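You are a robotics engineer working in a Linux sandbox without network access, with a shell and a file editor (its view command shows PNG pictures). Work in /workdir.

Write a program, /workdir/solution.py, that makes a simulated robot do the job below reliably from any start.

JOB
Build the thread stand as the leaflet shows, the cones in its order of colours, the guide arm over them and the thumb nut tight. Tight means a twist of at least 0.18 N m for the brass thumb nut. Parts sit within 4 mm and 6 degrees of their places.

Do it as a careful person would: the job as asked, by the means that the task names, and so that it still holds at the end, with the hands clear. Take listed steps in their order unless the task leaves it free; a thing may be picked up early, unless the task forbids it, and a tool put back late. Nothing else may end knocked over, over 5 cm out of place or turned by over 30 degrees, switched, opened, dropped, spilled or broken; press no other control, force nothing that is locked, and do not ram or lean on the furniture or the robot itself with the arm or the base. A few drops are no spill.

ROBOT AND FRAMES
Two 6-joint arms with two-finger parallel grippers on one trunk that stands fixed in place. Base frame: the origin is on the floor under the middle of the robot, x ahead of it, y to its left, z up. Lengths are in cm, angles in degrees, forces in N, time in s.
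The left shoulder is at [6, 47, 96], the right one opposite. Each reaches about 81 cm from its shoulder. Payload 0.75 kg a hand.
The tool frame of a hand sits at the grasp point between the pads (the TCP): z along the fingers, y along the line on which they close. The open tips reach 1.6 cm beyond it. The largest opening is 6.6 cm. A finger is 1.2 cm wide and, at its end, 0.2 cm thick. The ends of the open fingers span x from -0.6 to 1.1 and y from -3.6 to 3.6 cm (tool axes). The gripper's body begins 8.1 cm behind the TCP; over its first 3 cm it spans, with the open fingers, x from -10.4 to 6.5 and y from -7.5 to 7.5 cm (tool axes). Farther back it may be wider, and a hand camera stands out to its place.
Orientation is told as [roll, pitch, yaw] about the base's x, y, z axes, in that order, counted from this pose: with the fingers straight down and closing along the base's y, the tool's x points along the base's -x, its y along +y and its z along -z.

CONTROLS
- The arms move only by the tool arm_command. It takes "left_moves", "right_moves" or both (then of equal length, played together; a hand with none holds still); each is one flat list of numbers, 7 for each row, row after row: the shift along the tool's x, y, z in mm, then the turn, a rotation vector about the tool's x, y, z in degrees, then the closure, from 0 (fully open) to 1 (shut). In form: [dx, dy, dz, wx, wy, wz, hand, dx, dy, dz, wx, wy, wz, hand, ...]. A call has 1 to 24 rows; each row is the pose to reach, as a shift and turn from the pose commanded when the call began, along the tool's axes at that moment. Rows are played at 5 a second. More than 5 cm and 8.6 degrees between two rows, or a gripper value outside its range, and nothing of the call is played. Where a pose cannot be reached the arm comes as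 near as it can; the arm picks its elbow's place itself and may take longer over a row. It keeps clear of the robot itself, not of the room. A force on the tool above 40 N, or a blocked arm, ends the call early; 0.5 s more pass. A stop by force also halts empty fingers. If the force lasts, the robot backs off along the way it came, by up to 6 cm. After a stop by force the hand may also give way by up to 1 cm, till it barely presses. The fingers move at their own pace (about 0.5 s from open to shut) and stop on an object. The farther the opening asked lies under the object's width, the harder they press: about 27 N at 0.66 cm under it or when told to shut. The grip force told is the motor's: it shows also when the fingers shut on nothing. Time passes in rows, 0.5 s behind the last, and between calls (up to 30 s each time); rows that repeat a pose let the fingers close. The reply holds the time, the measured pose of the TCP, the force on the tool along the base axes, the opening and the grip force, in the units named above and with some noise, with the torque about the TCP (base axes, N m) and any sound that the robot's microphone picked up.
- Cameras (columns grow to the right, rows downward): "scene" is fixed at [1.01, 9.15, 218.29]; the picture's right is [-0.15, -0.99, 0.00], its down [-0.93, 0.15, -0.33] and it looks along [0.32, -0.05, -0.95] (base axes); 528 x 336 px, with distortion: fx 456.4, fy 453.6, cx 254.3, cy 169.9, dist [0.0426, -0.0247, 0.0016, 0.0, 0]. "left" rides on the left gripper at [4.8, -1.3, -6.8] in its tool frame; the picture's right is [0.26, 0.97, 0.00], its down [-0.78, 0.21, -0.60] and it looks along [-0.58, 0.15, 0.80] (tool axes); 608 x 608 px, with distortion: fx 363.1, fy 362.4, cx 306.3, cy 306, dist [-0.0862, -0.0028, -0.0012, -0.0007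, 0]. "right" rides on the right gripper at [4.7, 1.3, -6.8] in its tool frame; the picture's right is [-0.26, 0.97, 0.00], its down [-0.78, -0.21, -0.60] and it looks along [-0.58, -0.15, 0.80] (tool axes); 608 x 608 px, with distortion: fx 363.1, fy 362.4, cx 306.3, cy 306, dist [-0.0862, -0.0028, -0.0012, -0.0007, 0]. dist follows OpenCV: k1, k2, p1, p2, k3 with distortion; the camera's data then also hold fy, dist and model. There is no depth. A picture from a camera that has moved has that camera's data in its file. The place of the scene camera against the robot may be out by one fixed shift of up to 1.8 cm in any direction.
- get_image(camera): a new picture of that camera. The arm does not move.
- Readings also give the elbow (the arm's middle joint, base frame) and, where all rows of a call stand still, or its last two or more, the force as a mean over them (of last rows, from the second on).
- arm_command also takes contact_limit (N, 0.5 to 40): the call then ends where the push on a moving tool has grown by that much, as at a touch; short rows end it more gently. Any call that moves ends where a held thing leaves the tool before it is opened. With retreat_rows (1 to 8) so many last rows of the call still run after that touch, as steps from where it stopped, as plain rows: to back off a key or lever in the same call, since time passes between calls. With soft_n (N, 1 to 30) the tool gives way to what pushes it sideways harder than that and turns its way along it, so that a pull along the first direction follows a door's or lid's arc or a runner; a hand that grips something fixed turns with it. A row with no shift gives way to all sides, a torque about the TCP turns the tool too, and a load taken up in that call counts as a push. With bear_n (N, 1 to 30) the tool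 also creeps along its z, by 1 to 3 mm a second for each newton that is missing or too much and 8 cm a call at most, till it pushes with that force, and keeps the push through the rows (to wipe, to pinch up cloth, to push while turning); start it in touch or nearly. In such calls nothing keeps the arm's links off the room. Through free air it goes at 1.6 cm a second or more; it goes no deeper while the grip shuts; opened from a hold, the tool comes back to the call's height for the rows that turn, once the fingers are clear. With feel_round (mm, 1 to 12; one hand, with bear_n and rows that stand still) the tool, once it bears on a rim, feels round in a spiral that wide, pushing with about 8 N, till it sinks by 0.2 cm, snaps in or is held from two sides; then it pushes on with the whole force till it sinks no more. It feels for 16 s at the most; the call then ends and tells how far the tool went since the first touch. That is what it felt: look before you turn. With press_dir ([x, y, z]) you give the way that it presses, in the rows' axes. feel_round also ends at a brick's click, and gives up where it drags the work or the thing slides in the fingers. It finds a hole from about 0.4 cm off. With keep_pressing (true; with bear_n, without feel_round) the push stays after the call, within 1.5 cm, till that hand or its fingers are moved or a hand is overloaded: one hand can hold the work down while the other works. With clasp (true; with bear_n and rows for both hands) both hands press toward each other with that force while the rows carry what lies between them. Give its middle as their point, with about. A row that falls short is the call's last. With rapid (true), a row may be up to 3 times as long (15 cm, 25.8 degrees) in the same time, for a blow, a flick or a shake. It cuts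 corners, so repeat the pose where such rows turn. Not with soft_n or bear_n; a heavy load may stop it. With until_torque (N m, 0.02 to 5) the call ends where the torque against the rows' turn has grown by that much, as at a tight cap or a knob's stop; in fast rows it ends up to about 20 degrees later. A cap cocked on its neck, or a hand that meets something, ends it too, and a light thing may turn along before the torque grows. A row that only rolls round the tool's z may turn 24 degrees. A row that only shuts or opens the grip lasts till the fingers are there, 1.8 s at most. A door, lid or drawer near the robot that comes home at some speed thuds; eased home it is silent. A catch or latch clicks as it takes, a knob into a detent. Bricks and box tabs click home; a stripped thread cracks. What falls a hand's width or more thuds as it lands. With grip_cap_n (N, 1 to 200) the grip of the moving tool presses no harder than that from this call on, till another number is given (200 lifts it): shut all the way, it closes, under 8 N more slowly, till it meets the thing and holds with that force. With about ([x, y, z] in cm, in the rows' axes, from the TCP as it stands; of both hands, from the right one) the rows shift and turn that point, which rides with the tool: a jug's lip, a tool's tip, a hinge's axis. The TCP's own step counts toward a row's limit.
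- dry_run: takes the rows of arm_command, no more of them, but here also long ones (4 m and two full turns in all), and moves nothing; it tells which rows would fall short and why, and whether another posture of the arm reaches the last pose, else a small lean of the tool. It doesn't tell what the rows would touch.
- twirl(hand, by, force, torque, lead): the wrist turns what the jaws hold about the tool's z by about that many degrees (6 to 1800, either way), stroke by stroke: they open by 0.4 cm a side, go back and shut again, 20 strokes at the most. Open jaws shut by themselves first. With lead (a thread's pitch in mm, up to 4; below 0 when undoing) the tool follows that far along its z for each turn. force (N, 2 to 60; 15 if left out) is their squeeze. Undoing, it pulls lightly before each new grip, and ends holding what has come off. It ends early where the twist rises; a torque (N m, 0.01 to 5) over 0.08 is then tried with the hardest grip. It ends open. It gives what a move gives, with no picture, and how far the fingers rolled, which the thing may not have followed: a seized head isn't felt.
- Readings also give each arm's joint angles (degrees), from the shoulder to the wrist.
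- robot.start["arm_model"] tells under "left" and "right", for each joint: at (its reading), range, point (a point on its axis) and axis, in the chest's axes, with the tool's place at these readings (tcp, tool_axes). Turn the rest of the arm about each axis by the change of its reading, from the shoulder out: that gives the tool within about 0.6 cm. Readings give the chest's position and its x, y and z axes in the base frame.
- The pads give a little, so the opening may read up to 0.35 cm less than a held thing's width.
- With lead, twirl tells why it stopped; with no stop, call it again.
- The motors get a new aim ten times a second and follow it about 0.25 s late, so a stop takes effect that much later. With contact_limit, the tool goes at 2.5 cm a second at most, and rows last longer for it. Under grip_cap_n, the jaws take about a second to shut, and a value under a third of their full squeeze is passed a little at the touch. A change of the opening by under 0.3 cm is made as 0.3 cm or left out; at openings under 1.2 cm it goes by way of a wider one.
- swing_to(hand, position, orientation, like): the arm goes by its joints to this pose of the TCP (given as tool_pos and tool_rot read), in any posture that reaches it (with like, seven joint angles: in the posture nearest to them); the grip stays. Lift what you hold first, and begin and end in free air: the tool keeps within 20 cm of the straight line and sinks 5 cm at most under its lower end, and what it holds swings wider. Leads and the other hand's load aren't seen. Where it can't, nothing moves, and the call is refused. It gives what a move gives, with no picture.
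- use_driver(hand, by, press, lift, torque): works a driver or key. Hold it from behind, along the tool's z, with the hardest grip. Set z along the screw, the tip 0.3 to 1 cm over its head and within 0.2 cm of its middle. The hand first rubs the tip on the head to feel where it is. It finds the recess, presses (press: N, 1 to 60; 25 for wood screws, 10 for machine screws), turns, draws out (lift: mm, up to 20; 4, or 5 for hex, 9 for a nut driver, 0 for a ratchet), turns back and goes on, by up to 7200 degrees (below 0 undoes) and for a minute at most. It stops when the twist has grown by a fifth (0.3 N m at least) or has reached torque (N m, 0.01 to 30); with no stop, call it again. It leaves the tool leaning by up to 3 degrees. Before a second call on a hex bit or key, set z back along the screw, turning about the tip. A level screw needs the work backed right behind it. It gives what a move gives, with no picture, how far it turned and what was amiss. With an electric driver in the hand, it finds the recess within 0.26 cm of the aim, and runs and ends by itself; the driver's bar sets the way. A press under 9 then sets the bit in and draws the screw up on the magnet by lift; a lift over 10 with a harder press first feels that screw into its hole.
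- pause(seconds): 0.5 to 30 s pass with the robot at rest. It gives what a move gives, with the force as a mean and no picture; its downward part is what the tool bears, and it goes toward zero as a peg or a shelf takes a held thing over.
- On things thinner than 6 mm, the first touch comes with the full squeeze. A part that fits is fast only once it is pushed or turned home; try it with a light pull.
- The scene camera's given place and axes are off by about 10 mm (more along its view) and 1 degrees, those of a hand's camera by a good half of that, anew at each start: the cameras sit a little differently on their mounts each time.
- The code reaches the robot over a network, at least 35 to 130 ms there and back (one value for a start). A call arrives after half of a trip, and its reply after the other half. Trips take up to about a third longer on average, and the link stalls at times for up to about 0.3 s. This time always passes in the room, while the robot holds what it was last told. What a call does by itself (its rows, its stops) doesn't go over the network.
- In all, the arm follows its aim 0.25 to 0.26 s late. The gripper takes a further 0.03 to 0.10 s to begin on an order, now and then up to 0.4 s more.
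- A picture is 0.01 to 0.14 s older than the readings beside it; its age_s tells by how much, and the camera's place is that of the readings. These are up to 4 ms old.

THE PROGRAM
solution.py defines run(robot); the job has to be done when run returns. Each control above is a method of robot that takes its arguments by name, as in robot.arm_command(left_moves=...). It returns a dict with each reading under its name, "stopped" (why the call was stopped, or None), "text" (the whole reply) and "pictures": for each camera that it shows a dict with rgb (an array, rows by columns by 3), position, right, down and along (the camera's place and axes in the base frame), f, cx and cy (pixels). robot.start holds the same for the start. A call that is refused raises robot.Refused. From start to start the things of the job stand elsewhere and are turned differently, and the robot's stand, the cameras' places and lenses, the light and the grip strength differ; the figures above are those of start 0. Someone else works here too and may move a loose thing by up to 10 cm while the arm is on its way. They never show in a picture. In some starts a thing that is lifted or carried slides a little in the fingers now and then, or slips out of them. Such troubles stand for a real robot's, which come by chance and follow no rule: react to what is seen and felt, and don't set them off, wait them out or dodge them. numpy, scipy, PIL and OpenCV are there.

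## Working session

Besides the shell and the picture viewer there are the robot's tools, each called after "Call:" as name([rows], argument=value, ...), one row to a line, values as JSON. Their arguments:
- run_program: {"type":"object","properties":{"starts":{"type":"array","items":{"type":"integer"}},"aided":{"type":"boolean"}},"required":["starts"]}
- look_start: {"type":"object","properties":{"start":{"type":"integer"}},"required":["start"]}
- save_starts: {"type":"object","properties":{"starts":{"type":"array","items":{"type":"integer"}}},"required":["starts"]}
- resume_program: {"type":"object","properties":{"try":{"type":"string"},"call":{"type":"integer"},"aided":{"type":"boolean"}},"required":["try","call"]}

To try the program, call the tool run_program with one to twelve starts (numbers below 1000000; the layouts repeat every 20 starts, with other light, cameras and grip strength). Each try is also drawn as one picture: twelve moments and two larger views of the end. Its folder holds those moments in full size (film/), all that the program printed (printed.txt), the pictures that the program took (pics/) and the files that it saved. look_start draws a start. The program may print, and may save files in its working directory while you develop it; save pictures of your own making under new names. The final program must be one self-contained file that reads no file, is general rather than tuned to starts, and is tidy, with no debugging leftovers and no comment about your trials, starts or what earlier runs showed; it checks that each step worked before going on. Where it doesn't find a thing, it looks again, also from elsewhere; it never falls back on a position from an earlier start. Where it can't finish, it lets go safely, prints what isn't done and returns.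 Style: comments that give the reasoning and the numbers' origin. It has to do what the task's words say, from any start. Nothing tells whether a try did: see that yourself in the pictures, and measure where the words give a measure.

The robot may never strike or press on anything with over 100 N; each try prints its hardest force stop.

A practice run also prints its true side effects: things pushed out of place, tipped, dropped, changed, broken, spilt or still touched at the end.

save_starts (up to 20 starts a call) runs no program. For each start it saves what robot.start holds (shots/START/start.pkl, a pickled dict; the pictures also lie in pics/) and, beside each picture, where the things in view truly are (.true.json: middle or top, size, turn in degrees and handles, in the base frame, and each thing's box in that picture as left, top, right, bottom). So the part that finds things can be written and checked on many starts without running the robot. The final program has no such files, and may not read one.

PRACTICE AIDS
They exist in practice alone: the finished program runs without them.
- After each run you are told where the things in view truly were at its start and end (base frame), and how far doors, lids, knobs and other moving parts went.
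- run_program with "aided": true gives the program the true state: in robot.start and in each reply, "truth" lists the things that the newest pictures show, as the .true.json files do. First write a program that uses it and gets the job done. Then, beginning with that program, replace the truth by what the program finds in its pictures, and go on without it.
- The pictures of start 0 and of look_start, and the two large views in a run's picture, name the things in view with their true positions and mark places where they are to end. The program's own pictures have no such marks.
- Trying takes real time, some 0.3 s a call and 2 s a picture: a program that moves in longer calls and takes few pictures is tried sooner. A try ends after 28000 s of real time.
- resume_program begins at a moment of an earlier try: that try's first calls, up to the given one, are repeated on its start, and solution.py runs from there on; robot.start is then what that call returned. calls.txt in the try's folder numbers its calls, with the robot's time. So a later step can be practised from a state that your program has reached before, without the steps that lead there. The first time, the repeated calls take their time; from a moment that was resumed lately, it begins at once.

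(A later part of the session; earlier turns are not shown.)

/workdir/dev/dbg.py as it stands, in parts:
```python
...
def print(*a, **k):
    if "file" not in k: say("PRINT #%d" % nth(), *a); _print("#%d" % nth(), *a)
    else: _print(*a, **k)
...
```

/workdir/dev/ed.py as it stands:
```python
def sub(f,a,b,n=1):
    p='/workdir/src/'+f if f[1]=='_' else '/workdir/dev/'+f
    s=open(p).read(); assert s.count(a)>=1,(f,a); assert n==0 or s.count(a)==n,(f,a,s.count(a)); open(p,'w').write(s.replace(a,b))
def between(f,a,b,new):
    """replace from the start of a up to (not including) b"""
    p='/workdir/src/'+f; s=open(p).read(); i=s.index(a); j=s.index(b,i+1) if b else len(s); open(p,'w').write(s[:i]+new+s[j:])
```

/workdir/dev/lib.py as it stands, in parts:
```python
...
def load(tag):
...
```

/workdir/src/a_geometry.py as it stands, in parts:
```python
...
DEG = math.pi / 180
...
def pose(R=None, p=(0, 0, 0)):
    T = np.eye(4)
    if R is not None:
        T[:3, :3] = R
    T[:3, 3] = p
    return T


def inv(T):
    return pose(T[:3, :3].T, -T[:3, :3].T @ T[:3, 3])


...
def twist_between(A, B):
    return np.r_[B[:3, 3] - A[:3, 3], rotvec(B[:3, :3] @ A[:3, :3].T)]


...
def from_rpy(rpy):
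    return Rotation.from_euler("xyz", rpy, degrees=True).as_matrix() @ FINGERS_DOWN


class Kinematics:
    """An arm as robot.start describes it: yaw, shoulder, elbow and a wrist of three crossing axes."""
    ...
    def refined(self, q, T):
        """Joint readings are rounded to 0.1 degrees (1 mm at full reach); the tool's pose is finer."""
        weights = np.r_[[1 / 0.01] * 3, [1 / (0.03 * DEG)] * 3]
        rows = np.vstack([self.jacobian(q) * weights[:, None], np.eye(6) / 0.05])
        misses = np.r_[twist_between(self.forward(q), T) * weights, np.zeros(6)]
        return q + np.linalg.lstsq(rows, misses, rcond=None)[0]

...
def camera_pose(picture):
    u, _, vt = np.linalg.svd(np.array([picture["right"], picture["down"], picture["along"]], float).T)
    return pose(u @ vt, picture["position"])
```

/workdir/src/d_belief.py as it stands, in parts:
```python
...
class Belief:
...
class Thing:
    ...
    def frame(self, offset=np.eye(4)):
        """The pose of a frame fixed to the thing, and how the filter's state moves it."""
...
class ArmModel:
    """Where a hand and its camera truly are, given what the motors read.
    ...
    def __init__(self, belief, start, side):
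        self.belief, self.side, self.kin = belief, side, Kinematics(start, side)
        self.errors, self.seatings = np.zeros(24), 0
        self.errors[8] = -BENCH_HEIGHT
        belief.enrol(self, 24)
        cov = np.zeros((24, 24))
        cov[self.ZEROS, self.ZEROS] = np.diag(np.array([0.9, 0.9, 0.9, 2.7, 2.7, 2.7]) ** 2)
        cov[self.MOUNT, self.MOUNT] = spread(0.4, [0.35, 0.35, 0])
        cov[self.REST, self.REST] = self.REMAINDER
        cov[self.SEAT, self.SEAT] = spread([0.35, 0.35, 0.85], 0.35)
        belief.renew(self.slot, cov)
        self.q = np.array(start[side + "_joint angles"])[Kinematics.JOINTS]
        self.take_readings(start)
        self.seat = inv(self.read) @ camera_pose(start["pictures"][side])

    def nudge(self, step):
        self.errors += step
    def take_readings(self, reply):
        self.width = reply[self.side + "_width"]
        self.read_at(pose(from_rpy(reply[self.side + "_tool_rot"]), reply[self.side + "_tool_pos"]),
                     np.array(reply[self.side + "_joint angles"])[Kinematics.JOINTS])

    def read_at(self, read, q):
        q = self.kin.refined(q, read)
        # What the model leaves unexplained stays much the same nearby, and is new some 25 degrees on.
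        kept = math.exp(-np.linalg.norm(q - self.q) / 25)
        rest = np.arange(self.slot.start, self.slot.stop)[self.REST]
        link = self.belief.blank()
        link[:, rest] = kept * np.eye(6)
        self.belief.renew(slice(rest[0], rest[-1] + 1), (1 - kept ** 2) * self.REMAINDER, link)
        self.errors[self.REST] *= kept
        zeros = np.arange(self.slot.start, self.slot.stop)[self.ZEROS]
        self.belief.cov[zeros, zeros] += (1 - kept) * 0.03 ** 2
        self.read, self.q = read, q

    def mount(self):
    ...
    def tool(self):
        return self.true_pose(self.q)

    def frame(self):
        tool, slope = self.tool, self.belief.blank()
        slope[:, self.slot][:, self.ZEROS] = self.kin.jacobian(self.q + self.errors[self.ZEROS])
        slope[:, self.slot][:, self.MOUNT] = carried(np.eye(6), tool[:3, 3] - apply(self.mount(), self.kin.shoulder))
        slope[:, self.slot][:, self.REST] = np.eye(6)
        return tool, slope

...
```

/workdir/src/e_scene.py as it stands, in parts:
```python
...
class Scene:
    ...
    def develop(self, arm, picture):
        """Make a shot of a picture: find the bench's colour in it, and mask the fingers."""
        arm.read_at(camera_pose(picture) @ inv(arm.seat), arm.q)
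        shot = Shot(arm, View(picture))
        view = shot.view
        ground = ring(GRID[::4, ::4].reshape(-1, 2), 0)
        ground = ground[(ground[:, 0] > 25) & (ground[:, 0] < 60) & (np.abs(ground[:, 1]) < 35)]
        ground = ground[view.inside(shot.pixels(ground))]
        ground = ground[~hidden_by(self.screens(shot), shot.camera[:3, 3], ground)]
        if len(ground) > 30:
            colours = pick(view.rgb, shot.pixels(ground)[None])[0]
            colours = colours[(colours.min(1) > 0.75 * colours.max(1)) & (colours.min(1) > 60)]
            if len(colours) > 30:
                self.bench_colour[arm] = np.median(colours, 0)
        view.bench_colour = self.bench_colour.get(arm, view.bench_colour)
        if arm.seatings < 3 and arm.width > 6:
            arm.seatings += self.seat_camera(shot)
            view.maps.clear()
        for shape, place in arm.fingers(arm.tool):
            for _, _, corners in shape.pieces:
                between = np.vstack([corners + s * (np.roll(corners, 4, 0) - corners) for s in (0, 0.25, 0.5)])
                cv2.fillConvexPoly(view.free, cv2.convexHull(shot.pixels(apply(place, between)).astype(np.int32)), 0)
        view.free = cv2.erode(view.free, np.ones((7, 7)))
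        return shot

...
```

```bash
cd /workdir; cat src/b_shapes.py; grep -n "^def \|^class \|    def " src/a_geometry.py src/c_vision.py
```

```text
# ---------------------------------------------------------------------------------------------
# Shapes: the edges a thing shows from a viewpoint, and the volume by which it hides others
# ---------------------------------------------------------------------------------------------

CIRCLE = np.c_[np.cos(np.arange(32) * math.pi / 16), np.sin(np.arange(32) * math.pi / 16)]


def oblong(x0, x1, y0, y1):
    return np.array([[x1, y0], [x1, y1], [x0, y1], [x0, y0]], float)


SQUARE = oblong(-1, 1, -1, 1)


def ring(outline, z):
    return np.c_[outline, np.full(len(outline), float(z))]


def rounded(corners, radius, inset=0.0):
    """A convex polygon (anticlockwise) with rounded corners, drawn in by `inset`."""
    corners, out = np.asarray(corners, float), []
    for before, corner, after in zip(np.roll(corners, 1, 0), corners, np.roll(corners, -1, 0)):
        n1, n2 = (unit([d[1], -d[0]]) for d in (corner - before, after - corner))
        centre = corner - radius * (n1 + n2) / (1 + n1 @ n2)
        out += [centre + (radius - inset) * unit(n1 + s * (n2 - n1)) for s in np.linspace(0, 1, 6)]
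    return np.array(out)


class Shape:
    """Edge samples with their two faces' normals, and convex pieces for the hiding test."""

    def __init__(self, spacing=0.31, rough=0.02):
        """`spacing` is in cm between samples (3 to 14 pixels in the hand cameras); `rough` is how far an edge
        may show from where it is modelled, through rounded corners, gloss or a soft outline."""
        self.spacing, self.rough, self.pieces = spacing, rough, []
        self.points, self.steps, self.left, self.right = (np.zeros((0, 3)) for _ in range(4))
        self.crease, self.sunk = np.zeros(0, bool), np.zeros(0)

    def loft(self, rings, creases=(), upright_creases=False, skip=()):
        """Join rings that run outward along the bottom, up the outside, inward and down the bore."""
        rings = np.array(rings, float)
        turned = np.roll(rings, -1, 1)
        normals = np.cross(turned[:-1] - rings[1:], turned[1:] - rings[:-1])
        normals /= np.linalg.norm(normals, axis=2, keepdims=True) + 1e-12
        level = np.broadcast_to(UP, (1,) + rings.shape[1:])
        normals = np.concatenate([-level, normals, level])
        heights = rings[:, :, 2].mean(1)
        for k in range(len(rings)):
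            if k not in skip:
                # An edge inside a bore's mouth is in view if the spot straight above it is.
                sunk = heights[:k + 1].max() - heights[k]
                self.add_edges(rings[k], turned[k], normals[k], normals[k + 1], k in creases, sunk)
            if k and heights[k] > heights[k - 1] + 1e-3:
                self.add_edges(rings[k - 1], rings[k], np.roll(normals[k], 1, 0), normals[k], upright_creases, 0.0)
                planes, corners = np.vstack([normals[k], UP, -UP]), np.vstack(rings[k - 1:k + 1])
                self.pieces.append((planes, (corners @ planes.T).max(0), corners))
        self.centre = (self.points.min(0) + self.points.max(0)) / 2
        self.radius = np.linalg.norm(self.points - self.centre, axis=1).max()
        return self

    def lathe(self, profile, at=(0, 0), outline=CIRCLE, **marks):
        return self.loft([ring(outline * r + at, z) for r, z in profile], **marks)

    def block(self, x0, x1, y0, y1, z0, z1, **marks):
        return self.loft([ring(oblong(x0, x1, y0, y1), z) for z in (z0, z1)], **marks)

    def add_edges(self, a, b, left, right, crease, sunk):
        count = np.ceil(np.linalg.norm(b - a, axis=1) / self.spacing).astype(int)
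        i = np.repeat(np.arange(len(a)), count)
        steps = (b - a)[i] / count[i, None]
        number = np.arange(len(i)) - np.repeat(np.cumsum(count) - count, count) + 0.5
        self.points = np.vstack([self.points, a[i] + number[:, None] * steps])
        self.steps = np.vstack([self.steps, steps])
        self.left, self.right = np.vstack([self.left, left[i]]), np.vstack([self.right, right[i]])
        self.crease, self.sunk = np.r_[self.crease, np.full(len(i), crease)], np.r_[self.sunk, np.full(len(i), sunk)]

    def showing(self, eye):
        """The samples that face an eye given in the shape's frame, and which of them are outline."""
        ray = eye - self.points
        left, right = (ray * self.left).sum(1) > 0, (ray * self.right).sum(1) > 0
        index = np.flatnonzero((left != right) | (self.crease & left))
        return index, (left != right)[index]

    def hides(self, eye, points, margin):
        """Which points lie behind the shape, grown by `margin` (all in the shape's frame)."""
        hidden, rays = np.zeros(len(points), bool), points - eye
        nearest = np.clip(rays @ (self.centre - eye) / (rays * rays).sum(1), 0, 1)[:, None] * rays + eye
        near = np.flatnonzero(np.linalg.norm(nearest - self.centre, axis=1) < self.radius + 0.2 + abs(margin))
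        for planes, offsets, _ in self.pieces if len(near) else ():
            gap = offsets + margin - planes @ eye
            if margin < 0:
                gap[-2:] -= 0.9 * margin  # pieces that are stacked must not part
            rate = rays[near] @ planes.T
            t = gap / np.where(np.abs(rate) < 1e-9, 1e-9, rate)
            hidden[near] |= np.where(rate < 0, t, 0).max(1) < np.where(rate >= 0, t, 1).min(1)
        return hidden


def cylinder(radius, z0, z1, x=0.0, y=0.0):
    return pose(None, [x, y, (z0 + z1) / 2]), [0, 0, (z1 - z0) / 2, radius]


def cuboid(x0, x1, y0, y1, z0, z1, frame=np.eye(4)):
    return frame @ pose(None, [(x0 + x1) / 2, (y0 + y1) / 2, (z0 + z1) / 2]), [(x1 - x0) / 2, (y1 - y0) / 2, (z1 - z0) / 2, 0]


class Kind:
    """A sort of thing: its edges, its colour class, and the solids that the hands keep clear of.

    `symmetry` is the turn about its upright axis after which it looks the same (0: any turn)."""

    def __init__(self, name, paint, symmetry, shape, solids):
        self.name, self.paint, self.symmetry, self.shape, self.solids = name, paint, symmetry, shape, solids
        self.height = shape.points[:, 2].max()


# The kit's sizes, measured by fitting these outlines to close pictures of the parts. Each origin is in
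# the middle of the underside, except where told.
PITCH, SOCKET_X, PLATE_TOP, BOSS_TOP, SOCKET_TOP = 9.5, 6.0, 1.0, 3.2, 5.2  # the base's holes end on its plate
RACK_FLOOR, RACK_TOP, RACK_SPINDLES, RACK_MAST = 0.6, 3.6, (7.5, 3.0, -1.5), -7.0
SPINDLE_TOP, MAST_SHOULDER, TENON_TOP, STUD_TOP, HUB_TOP = 9.5, 19.0, 20.75, 21.95, 1.8
DISH_FLOOR, DISH_TOP = 0.25, 1.6
NUT_COLLAR, THREAD = 0.5, 0.1  # the collar slips over the stud before the thread (M6) takes hold
LEAFLET_FACE = pose(rot([0, 30.2 * DEG, 0]), [0, 0, 0.5])  # x into the sheet, z up along it
LEAFLET_WIDTH, LEAFLET_LENGTH = 42.0, 30.0


def base_kind():
    """Origin under the middle boss, x toward the socket."""
    corners = [(-3.88, 13.92), (-3.88, -13.92), (4.47, -13.92), (8.27, -2.86), (8.27, 2.86), (4.47, 13.92)]
    shape = Shape(0.4).loft([ring(rounded(corners, 1.9, inset), z) for inset, z in ((0, 0), (0, 0.8), (0.06, 0.94), (0.2, 1))])
    solids = [cuboid(-3.9, 5.5, -13.9, 13.9, 0, 1), cuboid(5.5, 8.3, -9, 9, 0, 1), cuboid(4.8, 7.2, -1.2, 1.2, 1, SOCKET_TOP)]
    for y in (-PITCH, 0, PITCH):
        shape.lathe([(1.4, 1), (1.2, BOSS_TOP), (0.54, BOSS_TOP), (0.43, 3.1), (0.43, 2.2)], (0, y), creases=(0, 1, 3), skip=(4,))
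        solids.append(cylinder(1.35, 1, BOSS_TOP, 0, y))
    shape.lathe([(1.2, 1), (1.2, SOCKET_TOP), (0.7, SOCKET_TOP), (0.63, 5.1), (0.63, 4.2)], (SOCKET_X, 0), SQUARE,
                creases=(0, 1, 3), upright_creases=True, skip=(4,))
    return Kind("base", "slate", 360, shape, solids)


def guide_kind():
    """Origin under the hub's hole, x pointing away from the cross bar."""
    stem, bar = (-5.3, -1.2, -0.6, 0.6, 0, 1.2), (-6.7, -5.3, -10.7, 10.7, 0, 1.2)
    shape = Shape().lathe([(1.2, 0), (1.2, HUB_TOP), (0.48, HUB_TOP), (0.43, 1.7), (0.43, 0.8)], outline=SQUARE,
                          creases=(1, 3), upright_creases=True, skip=(4,))
    shape.block(*stem, creases=(1,)).block(*bar, creases=(1,), upright_creases=True)
    for y in (-PITCH, 0, PITCH):
        shape.lathe([(0.49, 1.2), (0.49, 1.25)], (-SOCKET_X, y), CIRCLE[::2], creases=(1,), skip=(0,))
    return Kind("guide arm", "white", 360, shape, [cuboid(-1.2, 1.2, -1.2, 1.2, 0, HUB_TOP), cuboid(*stem), cuboid(*bar)])


def leaflet_kind():
    """Origin at the middle of the lower edge; the sheet leans back along x."""
    edge = oblong(-0.03, 0.03, -LEAFLET_WIDTH / 2, LEAFLET_WIDTH / 2)
    shape = Shape(0.8).loft([ring(edge, 0.5), ring(edge, 0.5) + LEAFLET_FACE[:3, 2] * LEAFLET_LENGTH])
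    return Kind("leaflet", "white", 360, shape, [cuboid(-0.2, 0.6, -21.2, 21.2, 0, LEAFLET_LENGTH, LEAFLET_FACE),
                                                 cuboid(0, 19.3, -21, 21, 0, 0.5)])


BASE, GUIDE, LEAFLET = base_kind(), guide_kind(), leaflet_kind()
RACK = Kind("rack", "vivid", 180, Shape(0.4).block(-2.2, 2.2, -10, 10, 0, RACK_TOP, creases=(0, 1), upright_creases=True),
            [cuboid(-2.2, 2.2, -10, 10, 0, RACK_TOP)])
# The rods' feet are left out: polished steel mirrors what it is near, and a hole's rim is easily taken for them.
SPINDLE = Kind("spindle", None, 0, Shape(0.2, 0.03).lathe([(0.4, 0), (0.4, 9.4), (0.3, SPINDLE_TOP)], creases=(2,), skip=(0,)),
               [cylinder(0.4, 0, SPINDLE_TOP)])
MAST = Kind("mast", None, 90,
            Shape(0.25, 0.04).lathe([(0.6, 0), (0.6, MAST_SHOULDER), (0.39, MAST_SHOULDER), (0.39, TENON_TOP)], outline=SQUARE,
                                    creases=(1, 3), upright_creases=True, skip=(0,)).lathe([(0.29, TENON_TOP), (0.29, STUD_TOP)], skip=(0,)),
            [cuboid(-0.6, 0.6, -0.6, 0.6, 0, MAST_SHOULDER), cylinder(0.45, MAST_SHOULDER, STUD_TOP)])
DISH = Kind("dish", "white", 0,
            Shape().lathe([(3, 0), (3, 0.46), (2.85, 0.46), (2.85, 0.25), (1, 0.25), (1, 1.6), (0.42, 1.6), (0.42, 0.6)],
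                          creases=(1, 5, 6), skip=(2, 3, 4, 7)),
            [cylinder(3, 0, 0.35), cylinder(1, 0, 1.6)])
SLEEVE = Kind("sleeve", "black", 0,
              Shape(0.25).lathe([(1.54, 0), (1.64, 0.15), (1.37, 2.96), (1.22, 3.18), (0.44, 3.18), (0.44, 2.2)], creases=(4,), skip=(5,)),
              [cylinder(1.6, 0, 3.2)])
CONE = Kind("cone", "vivid", 0,
            Shape(rough=0.04).lathe([(2.05, 0), (2.05, 0.67), (2.58, 0.91), (2.8, 1.46), (2.04, 8.45), (1.75, 8.97), (1.34, 9.07), (1.29, 10),
                           (0.99, 10), (0.99, 9)], creases=(1, 6, 7, 8), skip=(9,)),
            [cylinder(2.8, 0, 4), cylinder(2.5, 4, 6.5), cylinder(2.25, 6.5, 9), cylinder(1.3, 9, 10)])
NUT = Kind("thumb nut", "vivid", 0,
           Shape().lathe([(0.7, 0), (0.7, 0.45), (1.22, 0.45), (1.37, 0.58), (1.37, 1.18), (1.22, 1.42), (0.31, 1.42), (0.31, 0.4)],
                         creases=(6,), skip=(7,)),
           [cylinder(1.4, 0, 1.42)])


def finger_shape(side):
    """A finger in the tool's frame, y counted from its pad: a wedge that bulges behind its middle."""
    rings = [[(1.9, 0.6, -8.1), (1.9, 2.8, -8.1), (-1.9, 2.8, -8.1), (-1.9, 0.3, -8.1)],
             [(2.7, 0.65, -5.5), (2.5, 2.9, -5.5), (-2.7, 2.9, -5.5), (-2.7, 0.6, -5.5)],
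             [(2.1, 0.6, -4), (1.97, 2.61, -4), (-2.17, 2.61, -4), (-2.17, 0.55, -4)],
             [(0.83, 0, 1.66), (0.83, 0.17, 1.66), (-0.16, 0.17, 1.63), (-0.16, 0, 1.63)]]
    rings = (np.array(rings) * [1, side, 1])[:, ::side]
    return Shape().loft(rings[2:], skip=(0,)), Shape().loft(rings)


FINGER_TIPS, FINGERS = zip(finger_shape(1), finger_shape(-1))
# The rest of the hand as blocks in the tool's frame: rail, hand camera, the block opposite it, and wrist.
HAND_BLOCKS = [(-2.8, 2.8, -7.5, 7.5, -11, -8.1), (4, 6.6, -2.9, 2.9, -9.2, -6.4), (-10.5, -3, -2.7, 2.7, -14.6, -9.4),
               (-3.2, 3.2, -3.2, 3.2, -23, -11)]
HAND = Shape(2.0)
for hand_block in HAND_BLOCKS:
    HAND.block(*hand_block)


src/a_geometry.py:17:def unit(v):
src/a_geometry.py:22:def rot(vector):
src/a_geometry.py:26:def rotvec(R):
src/a_geometry.py:30:def rz(degrees):
src/a_geometry.py:34:def pose(R=None, p=(0, 0, 0)):
src/a_geometry.py:42:def inv(T):
src/a_geometry.py:46:def apply(T, points):
src/a_geometry.py:50:def nudged(T, twist):
src/a_geometry.py:54:def twist_between(A, B):
src/a_geometry.py:58:def raised(T, height):
src/a_geometry.py:62:def carried(twists, lever):
src/a_geometry.py:67:def both_ways(R):
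src/a_geometry.py:71:def angle(a, b):
src/a_geometry.py:75:def bearing(v):
src/a_geometry.py:79:def wrapped(degrees, period=360):
src/a_geometry.py:83:def spread(shift, turn):
src/a_geometry.py:88:def grip_axes(heading, tilt):
src/a_geometry.py:95:def to_rpy(R):
src/a_geometry.py:99:def from_rpy(rpy):
src/a_geometry.py:103:class Kinematics:
src/a_geometry.py:107:    def __init__(self, start, side):
src/a_geometry.py:123:    def chain(self, q):
src/a_geometry.py:132:    def forward(self, q):
src/a_geometry.py:135:    def jacobian(self, q):
src/a_geometry.py:140:    def inverse(self, T):
src/a_geometry.py:156:    def nearest(q, like):
src/a_geometry.py:161:    def refined(self, q, T):
src/a_geometry.py:168:    def levers(self, q):
src/a_geometry.py:176:class Lens:
src/a_geometry.py:177:    def __init__(self, picture):
src/a_geometry.py:182:    def project(self, points):
src/a_geometry.py:193:def camera_pose(picture):
src/c_vision.py:5:def above(value, limit, softness):
src/c_vision.py:9:def pick(image, px):
src/c_vision.py:13:class View:
src/c_vision.py:18:    def __init__(self, picture):
src/c_vision.py:26:    def inside(self, px, border=4):
src/c_vision.py:29:    def balanced(self):
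src/c_vision.py:35:    def paint(self, name):
src/c_vision.py:48:    def field(self, paint, level):
src/c_vision.py:52:            def shrunk(image, scale):
src/c_vision.py:55:            def slopes(image):
src/c_vision.py:69:    def steps_across(self, px, normal, reach):
src/c_vision.py:89:def hidden_by(screens, eye, points):
src/c_vision.py:98:class Edges:
src/c_vision.py:101:    def __init__(self, view, camera, shape, place, screens):
src/c_vision.py:135:    def motion(self, place):
src/c_vision.py:143:    def search(self, paint, place, root, rng):
src/c_vision.py:163:    def match(self, place, steps, width):
src/c_vision.py:177:class Fit:
src/c_vision.py:181:    def __init__(self, view, camera, shape, paint, place, doubt, screens, rng):
```

```bash
cd /workdir/dev; grep -n "\.read\b" ../src/*.py; cat lib.py; cat > e1.py <<'EOF'
from ed import *
sub('d_belief.py','''        self.take_readings(start)
        self.seat = inv(self.read) @ camera_pose(start["pictures"][side])
''','''        self.take_readings(start)
        self.pairs = [(self.reading, camera_pose(start["pictures"][side]))]  # each picture's place, with the reading before it
        self.seat = inv(self.reading) @ self.pairs[0][1]
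''')
sub('d_belief.py','''        self.read_at(pose(from_rpy(reply[self.side + "_tool_rot"]), reply[self.side + "_tool_pos"]),
                     np.array(reply[self.side + "_joint angles"])[Kinematics.JOINTS])

    def read_at(self, read, q):
        q = self.kin.refined(q, read)
''','''        self.reading = pose(from_rpy(reply[self.side + "_tool_rot"]), reply[self.side + "_tool_pos"])
        self.read_at(self.reading, np.array(reply[self.side + "_joint angles"])[Kinematics.JOINTS])

    def read_picture(self, picture):
        """The joints creep after a move, so the reading is renewed from the camera's place in a picture. That place
        is the tool's reading moved by one offset in the tool's frame and a small one in the base frame."""
        self.pairs.append((self.reading, camera_pose(picture)))
        slopes = np.vstack([np.c_[tool[:3, :3], np.eye(3)] for tool, _ in self.pairs] + [0.1 * np.eye(6)[3:]])
        gaps = np.concatenate([(camera - tool)[:3, 3] for tool, camera in self.pairs] + [np.zeros(3)])
        on_tool, on_base = np.split(np.linalg.lstsq(slopes, gaps, rcond=None)[0], 2)
        self.read_at(pose(None, -on_base) @ camera_pose(picture) @ inv(pose(self.seat[:3, :3], on_tool)), self.q)

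    def read_at(self, reading, q):
        q = self.kin.refined(q, reading)
''')
sub('d_belief.py','        self.read, self.q = read, q\n','        self.q = q\n')
sub('e_scene.py','arm.read_at(camera_pose(picture) @ inv(arm.seat), arm.q)','arm.read_picture(picture)')
EOF
python e1.py; cat > t3.py <<'EOF'
from lib import *
for tag in sys.argv[1:]:
  log=[l for l in load(tag) if 'refused' not in l[2]]; st=log[0][2]
  for side in ('right','left'):
    arm=ArmModel(Belief(),st,side); D=[]
    for name,kw,r in log[1:]:
        if side+'_tool_pos' in r: arm.take_readings(r); T=arm.tool
        if side in (r.get('pictures') or {}):
            arm.read_picture(r['pictures'][side]); t=twist_between(T,arm.tool); D.append([np.linalg.norm(t[:3]),np.linalg.norm(t[3:])/DEG])
    D=np.array(D); print(tag,side,len(D),np.quantile(D[:,0],[.5,.9,.99,1]),np.quantile(D[:,1],[.5,.9,.99,1]),D[:8,0])
EOF
export OMP_NUM_THREADS=1 OPENBLAS_NUM_THREADS=1; python t3.py 017_start53 017_start41 017_start42
```

```text
../src/d_belief.py:116:        self.seat = inv(self.read) @ camera_pose(start["pictures"][side])
../src/d_belief.py:137:        self.read, self.q = read, q
import glob,pickle,os,sys,time,json
from PIL import Image
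SRC=sorted(glob.glob('/workdir/src/*.py'))
for _f in SRC: exec(compile(open(_f).read(),_f,'exec'))
from mont import mont
np.set_printoptions(precision=2,suppress=True,linewidth=170)
def rundir(tag): return sorted(glob.glob(f'/workdir/runs/{tag}'+('' if 'start' in tag else '*')))[0]
def load(tag):
    d=rundir(tag); log=pickle.load(open(d+'/log.pkl','rb'))
    files=sorted(glob.glob(d+'/pics/*.png'),key=lambda f:int(os.path.basename(f).split('_')[0]))
    files=[f for f in files if not os.path.basename(f).startswith('000')]; k=0
    for c in log[0][2].get('pictures',{}): log[0][2]['pictures'][c]['file']=f'{d}/pics/000_{c}.png'
    for name,kw,r in log[1:]:
        for c,p in (r.get('pictures') or {}).items():
            if k<len(files): p['file']=files[k]
            k+=1
    return log
def withrgb(p):
    p=dict(p); p['rgb']=np.array(Image.open(p['file']).convert('RGB')); return p
def overlay(shot,scale=1,crop=None,extra=()):
    im=cv2.resize(shot.view.rgb.astype(np.uint8),None,fx=scale,fy=scale,interpolation=cv2.INTER_CUBIC)
    for t,f in shot.fits.items():
        if not hasattr(f,'edges'): continue
        ok=t in shot.seen or t=='fingers'
        for p,s in zip(f.edges.motion(f.place)[0],f.edges.support):
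            cv2.circle(im,tuple(np.round(((p+.5)*scale-.5)*8).astype(int)),6,((0,255,0) if s>.4 else (255,0,0)) if ok else (0,120,255),-1,cv2.LINE_AA,3)
    for P,c in extra:
        for p in shot.pixels(P): cv2.circle(im,tuple(np.round(((p+.5)*scale-.5)*8).astype(int)),6,c,-1,cv2.LINE_AA,3)
    im=im[::-1,::-1]
    if crop: im=im[int(crop[1]*scale):int(crop[3]*scale),int(crop[0]*scale):int(crop[2]*scale)]
    return np.ascontiguousarray(im)
NAMES={'spindle':SPINDLE,'cone dish':DISH,'tapered sleeve':SLEEVE,'overlock cone':CONE,'square mast':MAST,'brass thumb nut':NUT,'thread guide arm':GUIDE,'thread stand leaflet':LEAFLET}
def truth_places(truth):
    out=[]
    for t in truth:
        if t['name'] not in NAMES: continue
        k=NAMES[t['name']]; c=np.array(t['centre'][:2]+[t['foot_top_z'][0]-74]); R=np.eye(3)
        if k is GUIDE: R=rz(t['yaw']+90); c=c+R@[2.75,0,0]
        if k is LEAFLET: R=rz(t['yaw']+90); c=c-R@[9.65,0,0]
        out.append((k,pose(R,c)))
        if k is MAST: out+=[(BASE,pose(None,c+[-5.5,34.5,-.6])),(RACK,pose(None,c+[0,7,-.6]))]
    return out
017_start53 right 437 [0.03 0.04 0.16 0.21] [0.07 0.12 0.18 0.41] [0.01 0.01 0.02 0.01 0.03 0.03 0.05 0.02]
017_start53 left 398 [0.02 0.05 0.12 0.16] [0.05 0.09 0.18 0.32] [0.   0.02 0.03 0.03 0.02 0.03 0.01 0.02]
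017_start41 right 230 [0.02 0.03 0.05 0.06] [0.04 0.07 0.09 0.14] [0.01 0.02 0.02 0.03 0.01 0.01 0.01 0.01]
017_start41 left 133 [0.02 0.04 0.06 0.07] [0.07 0.1  0.12 0.16] [0.02 0.02 0.02 0.01 0.02 0.02 0.03 0.03]
017_start42 right 154 [0.02 0.04 0.07 0.07] [0.03 0.06 0.12 0.15] [0.01 0.01 0.02 0.01 0.04 0.03 0.02 0.01]
017_start42 left 133 [0.02 0.04 0.06 0.08] [0.04 0.08 0.11 0.13] [0.02 0.01 0.03 0.03 0.03 0.04 0.02 0.02]
```

```bash
cd /workdir/runs; grep -n -i -B14 -A25 "Slipped" 017_start51/dbg.txt | cut -c1-190 | head -70; echo; tail -5 017_start44/dbg.txt; cat 017_start44/printed.txt; tail -4 017_start44/calls.txt; ls 017_start44
```

```text
119-    o50 l 
120-   offset [-0.03 -0.04  0.95] lean 0.6 yaw -0.0 entry 3.20 height 1.00
121-   #110 swing l [ 57.  20. 114. -15.   6.  18.] miss [-0.03 -0.02 -0.38  0.94  0.25 -1.14]
122-   #110 open l 6.6 t203 F[4.9, -8.3, -2.8] M[0.18, 0.05, 0.02] w6.61 g0
123-TAKE #110 spin14 [ 50.09 -24.69   0.57] right tilt 0 heading 27 grip [0.  0.  8.2] cost 0.0 cpu 97
124-   #111 swing r [26. 33. 76.  1. 72. -1.] miss [ 0.12  0.08 -0.18 -0.11 -0.03  0.03]
125-   #111 open r 2.3 t204 F[11.3, 5.8, -0.3] M[-0.14, 0.12, -0.02] w2.27 g0
126-    o51 r 
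127-   #113 line r z12.4 miss [-0.16 -0.13 -0.05] [0.03 0.07 0.16] t206 F[3.3, 1.2, 3.7] M[-0.1, 0.2, 0.07] w2.27 g0
128-    o52 r 
129-   #115 line r z9.8 miss [-0.09 -0.01 -0.08] [0.03 0.16 0.28] t208 F[2.6, 2.0, 4.0] M[-0.08, 0.2, -0.02] w2.27 g0
130-    o53 r 
131-   #117 open r 0.0 t210 F[5.0, 3.4, 9.7] M[-0.11, 0.2, 0.01] w0.66 g29
132-STOPPED stopped in row 6 (right hand): the held thing left the tool; the commanded pose is now the measured one
133:TROUBLE in follow 118 Slipped the spindle slipped out of the right hand
134:PRINT #118 the spindle slipped out of the right hand
135-   #118 open l 6.6 t212 F[0.7, -1.5, 0.5] M[0.22, 0.08, 0.0] w6.61 g0
136-LOSE spin14 [ 50.06 -24.74   5.1 ]
137-   #119 open r 1.5 t214 F[1.8, 1.3, 0.7] M[-0.02, 0.06, -0.02] w1.50 g0
138-PRINT #119 no spindle is to be found for the open seats
139-   #119 open l 6.6 t214 F[0.3, -1.8, 1.2] M[0.19, 0.03, -0.03] w6.61 g0
140-   #119 open r 1.5 t214 F[1.8, 1.3, 0.7] M[-0.02, 0.06, -0.02] w1.50 g0
141-PRINT #119 no spindle is to be found for the open seats
142-   #119 open l 6.6 t214 F[0.3, -1.8, 1.2] M[0.19, 0.03, -0.03] w6.61 g0
143-   #119 open r 1.5 t214 F[1.8, 1.3, 0.7] M[-0.02, 0.06, -0.02] w1.50 g0
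144-PRINT #119 no spindle is to be found for the open seats
145-   #119 open l 6.6 t214 F[0.3, -1.8, 1.2] M[0.19, 0.03, -0.03] w6.61 g0
146-   #119 open r 1.5 t214 F[1.8, 1.3, 0.7] M[-0.02, 0.06, -0.02] w1.50 g0
147-PRINT #119 no spindle is to be found for the open seats
148-   #119 open l 6.6 t214 F[0.3, -1.8, 1.2] M[0.19, 0.03, -0.03] w6.61 g0
149-   #119 open r 1.5 t214 F[1.8, 1.3, 0.7] M[-0.02, 0.06, -0.02] w1.50 g0
150-PRINT #119 no spindle is to be found for the open seats
151-   #119 open l 6.6 t214 F[0.3, -1.8, 1.2] M[0.19, 0.03, -0.03] w6.61 g0
152-   #119 open r 1.5 t214 F[1.8, 1.3, 0.7] M[-0.02, 0.06, -0.02] w1.50 g0
153-PRINT #119 no spindle is to be found for the open seats
154-   #119 open l 6.6 t214 F[0.3, -1.8, 1.2] M[0.19, 0.03, -0.03] w6.61 g0
155-   #119 open r 1.5 t214 F[1.8, 1.3, 0.7] M[-0.02, 0.06, -0.02] w1.50 g0
156-PRINT #119 no spindle is to be found for the open seats
157-   #119 open l 6.6 t214 F[0.3, -1.8, 1.2] M[0.19, 0.03, -0.03] w6.61 g0
158-   #119 open r 1.5 t214 F[1.8, 1.3, 0.7] M[-0.02, 0.06, -0.02] w1.50 g0
159-PRINT #119 no spindle is to be found for the open seats

    o9 r 
   #23 swing r [ 33.   1.  83.   8. 106.  40.] miss [ 0.14 -0.17  0.32 -0.13 -0.4   0.04]
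    o10 r 
   #25 swing r [ 21.  25.  49.   3. 110.  22.] miss [-0.02  0.03  0.01  0.04  0.15 -0.07]
    o11 r 
24 47.7 s get_image
25 50.0 s swing_to
26 50.1 s get_image
27 54.6 s arm_command
calls.txt
dbg.txt
film
film.png
o001.jpg
o002.jpg
o003.jpg
o004.jpg
o005.jpg
o006.jpg
o007.jpg
o008.jpg
o009.jpg
o010.jpg
o011.jpg
pics
printed.txt
snap
solution.py
```

```bash
cd /workdir/dev; cat m7.py; cat ../src/c_vision.py | sed -n 95,210p
```

```text
def main(robot):
    self = job = Job(robot)
    Job.clear_ahead = lambda self, kind: None
    job.persist(lambda: job.scene.all(MAST), job.survey, 3)
    for kind in (MAST, GUIDE, NUT): job.install(kind)
    job.call("pause", seconds=0.5); checkpoint("tighten", job)
    scene, seat = self.scene, self.seats[NUT][0]
    nut, grip, home = self.occupant(seat), Grip((0, 0, 1.2), 2.74), MAST_SHOULDER + HUB_TOP
    room = Room(scene, self.touched_at(seat))
    options = [(sweep(arm, room, grip, seat.at(home), tilt), arm, tilt) for arm in self.arms for tilt in TILTS]
    options = [(headings, arm, tilt) for headings, arm, tilt in options
               if len(headings) > 4 and stance(arm, room, grip, nut.place, np.median(headings), tilt, hover(NUT, grip))]
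    say([(a.side, t, round(h.min()), round(h.max())) for h, a, t in options])
    headings, arm, tilt = [o for o in options if o[1].side == "right" and o[2] == 43][0]
    middle, stroke = np.median(headings), headings[::2]
    V = [0.2, 0.0, 43]
    def at(heading, height=0.0): return pose(None, rz(heading)[:, 0] * V[0]) @ raised(grip.tool(nut.place, heading, V[2]), height + V[1])
    def turn_to(heading, height=0.0, **options):
        now = bearing(-arm.tool[:3, 0] + arm.tool[:3, 2])
        count = math.ceil(abs(wrapped(heading - now)) / 7 + 0.01)
        r = arm.follow([at(now + wrapped(heading - now) * k / count, height * min(k / 3, 1)) for k in range(1, count + 1)], **options)
        lever = (arm.tool[:3, 3] - nut.place[:3, 3]) / 100
        return r[arm.side + "_torque"][2] + np.cross(lever, r[arm.side + "_wrist_force"])[2]
    self.park(self.other(arm))
    self.travel(arm, arm.joints_for(at(middle, hover(NUT, grip))))
    arm.set_opening(grip.width + SLACK, grip_cap_n=27)
    self.look(arm)
    arm.settle(at(middle), 0.1, PAD, speed=5)
    last = [None]
    def look_again():
        scene.jostle(seat.parent)
        nut.loosen(spread([0, 0, 0.1], 0)); self.sees(nut, arm)
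        t = [t for t in REC[0].log[-1][2]["truth"] if "nut" in t["name"]][0]
        d = 0 if last[0] is None else wrapped(t["yaw"] - last[0]); last[0] = t["yaw"]
        return self.offset(nut, seat)[0][2] - home, d
    def one(shut, gap, marks, idle=0):
        arm.settle(at(marks[0]), 0.15, PAD, tries=2)
        if shut: arm.set_opening(0)
        M, W, X = [], [arm.width], []
        try:
            for h in marks[1:]:
                M.append(turn_to(h, free=not shut)); W.append(arm.width)
                X.append(rz(h).T @ arm.miss(at(h), PAD)[:3])
        except Trouble as e:
            say("STROKE trouble", e); M += [0] * (len(marks) - 1 - len(M))
            arm.set_opening(grip.width + SLACK); arm.swing(arm.joints_for(at(marks[len(W)], 0.5)))
        g = REC[0].log[-1][2]["right_grasp_force"]
        arm.set_opening(grip.width + SLACK)
        turn_to(marks[0])
        gap, d = look_again()
        say("STROKE", shut, V, np.array(M) - idle, "w %.2f %.2f g%.0f" % (W[0], W[-1], g), "gap %.2f turned %.0f" % (gap, d), *(np.array(X).T if len(marks) > 4 and shut else ()))
        return gap, d, M
    turn_to(stroke[0]); gap, d = look_again()
    for k in range(25):
        V[1] = -0.1 - max(gap, 0) * 0.7
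        gap, d, M = one(1, gap, [stroke[0], middle, stroke[-1]])
        if abs(d) < 90 and gap < 0.25: break
    marks = middle + np.linspace(35, -35, 6)
    turn_to(marks[0])
    for tilt, variants in ((43, [(0, 0, 27), (0.25, -0.15, 27), (0.5, -0.15, 27), (0, 0, 200), (0.25, -0.15, 200), (0.5, -0.15, 200)]), (50, [(0.3, -0.15, 200), (0.7, -0.15, 200)]), (28, [(0, -0.15, 200)])):
        V[:] = 0.2, 0, tilt
        if tilt == 28: marks = middle + np.linspace(28, -28, 5)
        arm.settle(at(marks[0]), 0.15, PAD)
        idle = np.mean([one(0, gap, marks)[2] for _ in range(2)], 0)
        for f, h, cap in variants:
            V[:2] = f, h
            arm.set_opening(grip.width + SLACK, grip_cap_n=cap)
            say("STROKE cap", cap)
            for _ in range(2): one(1, 0, marks, idle)
    turn_to(middle)
    arm.line(at(middle, hover(NUT, grip)))
    self.park(arm)
    return hidden


class Edges:
    """The edge samples of one placed shape that a camera can see."""

    def __init__(self, view, camera, shape, place, screens):
        self.view, self.camera = view, camera
        to_camera, eye = inv(camera) @ place, apply(inv(place), camera[:3, 3])
        index, outline = shape.showing(eye)
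        keep = ~shape.hides(eye, shape.points[index] + shape.sunk[index, None] * UP, -0.03)
        index, outline = index[keep], outline[keep]
        local = apply(to_camera, shape.points[index])
        keep = (local[:, 2] > 1) & view.inside(view.lens.project(local))
        keep[keep] = ~hidden_by(screens, camera[:3, 3], apply(place, shape.points[index[keep]] + shape.sunk[index[keep], None] * UP))
        self.share = keep.sum() / max(len(keep), 1)
        self.index, outline = index[keep], outline[keep]
        self.points = shape.points[self.index]
        self.px = view.lens.project(local[keep])
        step = view.lens.project(apply(to_camera, self.points + shape.steps[self.index])) - self.px
        length = np.linalg.norm(step, axis=1) + 1e-9
        self.normal = np.c_[step[:, 1], -step[:, 0]] / length[:, None]
        self.weight = np.minimum(length / 8, 1.0)  # samples nearer than 8 pixels share their errors
        # Normals point outward: away from the face that is turned to the eye.
        left, right = shape.left[self.index], shape.right[self.index]
        rays = unit(eye - self.points + 1e-9)
        outward = left * np.abs((right * rays).sum(1))[:, None] + right * np.abs((left * rays).sum(1))[:, None]
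        out = view.lens.project(apply(to_camera, self.points + 0.02 * unit(outward + 1e-9))) - self.px
        self.normal *= np.where((out * self.normal).sum(1) < 0, -1, 1)[:, None]
        # The rim is the part of the outline with no more of the shape itself behind it.
        beyond = eye + 3 * (self.points + 0.12 * unit(outward + 1e-9) - eye)
        self.rim = outline & ~shape.hides(eye, beyond, 0.0)
        # Errors that samples share, however many there are: blur shifts or fattens the outline by some 0.4
        # pixels, the thing may be a little fatter than its model, and each 2.5 cm of edge has an error of its own.
        self.rough = shape.rough * view.lens.f[0] / local[keep, 2]
        sides = np.round(np.arctan2(*self.normal.T) / (math.pi / 2)) % 4
        patch = np.unique(np.floor(self.points / 2.5 + 0.3) @ [4, 400, 40000] + sides, return_inverse=True)[1]
        self.shared = np.c_[0.4 * self.normal, 0.4 * self.rim, 0.5 * self.rough * outline,
                            np.eye(patch.max(initial=-1) + 1)[patch] * np.hypot(0.25, self.rough)[:, None]]

    def motion(self, place):
        """Each sample's pixel, and how a twist of the shape moves it (samples x 2 x 6)."""
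        world = apply(place, self.points)
        local = apply(inv(self.camera), world)
        px = self.view.lens.project(local)
        slope = np.stack([self.view.lens.project(local + 0.01 * axis) - px for axis in self.camera[:3, :3]], 2) / 0.01
        return px, np.concatenate([slope, np.cross((world - place[:3, 3])[:, None], slope)], 2)

    def search(self, paint, place, root, rng):
        """The twist, within the doubt `root` @ normal noise, that lays the samples best on the picture.

        A swarm of guesses is scored on ever sharper maps; the best of each round breed the next."""
        chosen = rng.choice(len(self.px), min(len(self.px), 160), False, self.weight / self.weight.sum())
        px, slope = (a[chosen] for a in self.motion(place))
        slope = (slope @ root).reshape(-1, 6)
        stiffness = slope.T @ slope / len(px)  # squared pixels for each unit of doubt
        nx, ny = self.normal[chosen].T
        pattern = np.c_[-nx * self.rim[chosen], -ny * self.rim[chosen], nx * nx - ny * ny, 2 * nx * ny].astype(np.float32)
        top = int(np.clip(round(math.log2(math.sqrt(np.trace(stiffness)) / 4 + 1e-9)), 0, 3))
        swarm = 1.3 * rng.standard_normal((2500, 6))
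        for level, width in [(top, 2.0)] + [(k, 1.2) for k in range(top, -1, -1)] + [(0, 0.6)]:
            spots = (px + (swarm @ slope.T).reshape(len(swarm), -1, 2) + 0.5) / 2 ** level - 0.5
            score = pick(self.view.field(paint, level), spots).reshape(len(swarm), -1) @ pattern.ravel() / len(px)
            best = swarm[np.argsort(0.008 * (swarm ** 2).sum(1) - score)[:30]]
            step = np.linalg.cholesky(np.linalg.inv(4 * np.eye(6) + stiffness / (width * 2 ** level) ** 2))
            swarm = np.vstack([best, np.repeat(best, 30, 0) + rng.standard_normal((900, 6)) @ step.T])
        return root @ swarm[0]

    def match(self, place, steps, width):
        """Information and pull on the shape's twist from the colour steps within `width` pixels."""
        px, slope = self.motion(place)
        miss = steps[0] - ((px - self.px) * self.normal).sum(1)[:, None]
        share = steps[1] * np.exp(-0.5 * miss ** 2 / (width ** 2 + 0.5 * self.rough[:, None] ** 2))
        total = share.sum(1)
        self.support = total / (total + 0.25)
        rows = np.c_[(slope * self.normal[..., None]).sum(1), self.shared]
        weighted = rows.T * self.weight * self.support / max(0.8 * width, 1.0) ** 2
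        H, pull = weighted @ rows, weighted @ ((share * miss).sum(1) / (total + 1e-9))
        gain = H[:6, 6:] @ np.linalg.inv(H[6:, 6:] + np.eye(len(H) - 6))
        return H[:6, :6] - gain @ H[6:, :6], pull[:6] - gain @ pull[6:]


class Fit:
    """Where a picture shows a shape that is expected at `place`, with the covariance `doubt`."""
    LEAST = 5  # independent samples, 40 pixels of edge; with fewer the shape counts as out of view

    def __init__(self, view, camera, shape, paint, place, doubt, screens, rng):
        self.in_view, self.support, self.contrast, self.share, self.evidence, self.surprise = False, 0.0, 0.0, 0.0, 0.0, 0.0
        values, vectors = np.linalg.eigh(doubt)
        root = vectors * np.sqrt(np.maximum(values, 0))
        expected, edges = place, Edges(view, camera, shape, place, screens)
        if edges.weight.sum() < self.LEAST:
            return
        self.in_view, self.share = True, edges.share
        self.blur = math.sqrt(((edges.motion(place)[1] @ root) ** 2).sum() / len(edges.px))
        for scale in [1.0] * (self.blur > 2) + [5 / self.blur] * (self.blur > 15):
            place = nudged(place, edges.search(paint, place, root * scale, rng))
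            edges = Edges(view, camera, shape, place, screens)
            if edges.weight.sum() < self.LEAST:
                return
        steps = view.steps_across(edges.px, edges.normal, 8)
        for width in (2.5, 2.5, 1.8, 1.8, 1.2, 1.2, 1.2):
            H, pull = edges.match(place, steps, width)
            so_far = twist_between(expected, place)
            doubts = np.linalg.solve(np.eye(6) + root.T @ H @ root, root.T @ (pull + H @ so_far))
            place = nudged(expected, root @ doubts)
        self.information, self.pull = edges.match(place, steps, 1.2)
        self.place, self.edges, self.surprise, self.share = place, edges, np.linalg.norm(doubts), edges.share
        self.support = np.average(edges.support, weights=edges.weight)
        self.evidence = edges.weight @ (edges.support - 0.25)  # grain and clutter alone give a support of 0.25
        if paint and edges.rim.any():
            px, normal = edges.motion(place)[0][edges.rim], edges.normal[edges.rim]
            inner, outer = (pick(view.paint(paint), (px + s * normal)[None])[0] for s in (-3, 3))
            self.contrast = np.average(inner - outer, weights=edges.weight[edges.rim])
```

```bash
cd /workdir/dev; export OMP_NUM_THREADS=1 OPENBLAS_NUM_THREADS=1; cat > t4.py <<'EOF'
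import glob,pickle,sys,os
import numpy as np
for d in sorted(glob.glob('/workdir/runs/0*')):
    if not os.path.exists(d+'/log.pkl'): continue
    log=pickle.load(open(d+'/log.pkl','rb'))
    g=[max([r.get(s+'_grasp_force',0) for n,k,r in log]) for s in ('left','right')]
    last={}; first={}
    for n,k,r in log:
        for t in r.get('truth') or []:
            last[t['name']]=t; first.setdefault(t['name'],t)
    out=''
    if 'square mast' in last and 'brass thumb nut' in last and last['brass thumb nut']['centre'][2]>95:
        m=np.array(first['square mast']['centre']); o=np.array([round(m[0]/5)*5+.5, round((m[1]+34.5)/5)*5, 0])
        out=' '.join('%s %s %.0f'%(n[:8],np.round(np.array(last[n]['centre'])-o-off,2),last[n]['yaw']) for n,off in (('square mast',[0,0,86]),('thread guide arm',[-2.75,0,94.9]),('brass thumb nut',[0,0,96.5])))
    print(os.path.basename(d),g,out)
EOF
python t4.py; python - <<'EOF'
import pickle
log=pickle.load(open('/workdir/runs/017_start41/log.pkl','rb'))
for n,k,r in log[::-1]:
    if r.get('truth'):
        print([t for t in r['truth'] if 'nut' in t['name'] or 'guide' in t['name']]); break
EOF
```

```text
003_start9 [0.2, 0.2] 
004_start0 [21.6, 20.9] 
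004_start7 [22.5, 22.4] 
004_start9 [25.7, 25.9] 
005_start9 [0.2, 0.4] 
006_start23 [0.1, 0.2] 
006_start26 [0.3, 0.2] 
006_start32 [0.2, 0.2] 
006_start33 [0.1, 0.2] 
006_start35 [0.2, 0.2] 
006_start37 [0.2, 0.2] 
007_start9 [33.7, 33.6] 
008_start9 [0.2, 33.6] 
009_start9 [0.2, 33.3] 
010_start9 [0.2, 33.6] square m [ -0.1 -35.    0. ] 0 thread g [ -0.25 -35.1   -0.1 ] -90 brass th [  0.  -35.    1.7] -162
011_start9 [0.0, 33.2] 
012_start9 [0.1, 32.2] square m [ -0.1 -35.1   0. ] 0 thread g [ -0.25 -35.1   -0.1 ] -90 brass th [  0.2 -34.8   2.1] -157
013_start9 [0.2, 32.5] square m [  0. -35.   0.] -2 thread g [ -0.05 -34.9   -0.1 ] -92 brass th [  0.  -35.    0.6] -179
014_start9 [0.2, 33.6] square m [ -0.1 -35.    0. ] 0 thread g [ -0.15 -35.     0.  ] -90 brass th [ -0.2 -35.    0. ] -159
015_start9 [0.2, 33.4] square m [ -0.1 -35.    0. ] 1 thread g [ -0.15 -35.     0.  ] -90 brass th [ -0.2 -35.    0. ] -159
016_start41 [33.8, 33.8] 
016_start44 [0.2, 32.4] 
016_start48 [25.5, 25.8] 
017_start41 [33.6, 33.8] square m [0. 0. 0.] -92 thread g [-0.05  0.1   0.  ] -92 brass th [-0.1  0.   0. ] -20
017_start42 [23.6, 23.9] square m [-0.1  0.   0. ] -90 thread g [-0.25  0.   -0.1 ] -90 brass th [-0.3  0.   0.6] -65
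017_start47 [30.8, 30.7] square m [0. 0. 0.] -92 thread g [0.05 0.2  0.  ] -93 brass th [0. 0. 0.] -139
017_start48 [25.7, 25.6] square m [0. 0. 0.] -2 thread g [0.05 0.2  0.  ] -94 brass th [0. 0. 0.] -80
017_start50 [33.7, 33.8] square m [-0.1  0.   0. ] 0 thread g [-0.25  0.    0.  ] -92 brass th [-0.3  0.   0. ] -127
017_start51 [0.2, 29.6] 
017_start53 [33.6, 33.9] 
018_start41 [0.2, 25.9] 
019_start41 [0.2, 0.1] 
019_start42 [0.1, 0.2] 
020_start41 [0.2, 33.8] square m [0.1 0.1 0. ] -90 thread g [0.25 0.3  0.  ] -91 brass th [0.3 0.3 0. ] 71
020_start42 [0.3, 23.7] square m [0.3 0.2 0. ] -90 thread g [0.55 0.5  0.1 ] -91 brass th [0.5 0.5 0. ] -81
021_start41 [0.3, 17.1] 
022_start41 [0.3, 25.7] 
023_start41 [0.3, 33.5] square m [0. 0. 0.] -92 thread g [-0.05  0.2   0.  ] -94 brass th [-0.1  0.   0. ] -42
023_start9 [0.4, 33.8] square m [0. 0. 0.] -2 thread g [-0.05  0.2   0.  ] -95 brass th [0. 0. 0.] 88
024_start53 [0.2, 0.2] 
025_start53 [0.2, 0.2] 
026_start53 [33.8, 33.7] 
026_start60 [0.3, 30.9] 
[{'name': 'thread guide arm', 'centre': [47.7, -4.9, 94.9], 'size': [21.4, 7.9, 1.8], 'yaw': -92.0, 'tilt': 0, 'foot_top_z': [94.0, 95.8]}, {'name': 'brass thumb nut', 'centre': [50.4, -5.0, 96.5], 'size': [2.8, 2.8, 1.4], 'yaw': -20.0, 'tilt': 0, 'foot_top_z': [95.8, 97.2]}]
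```

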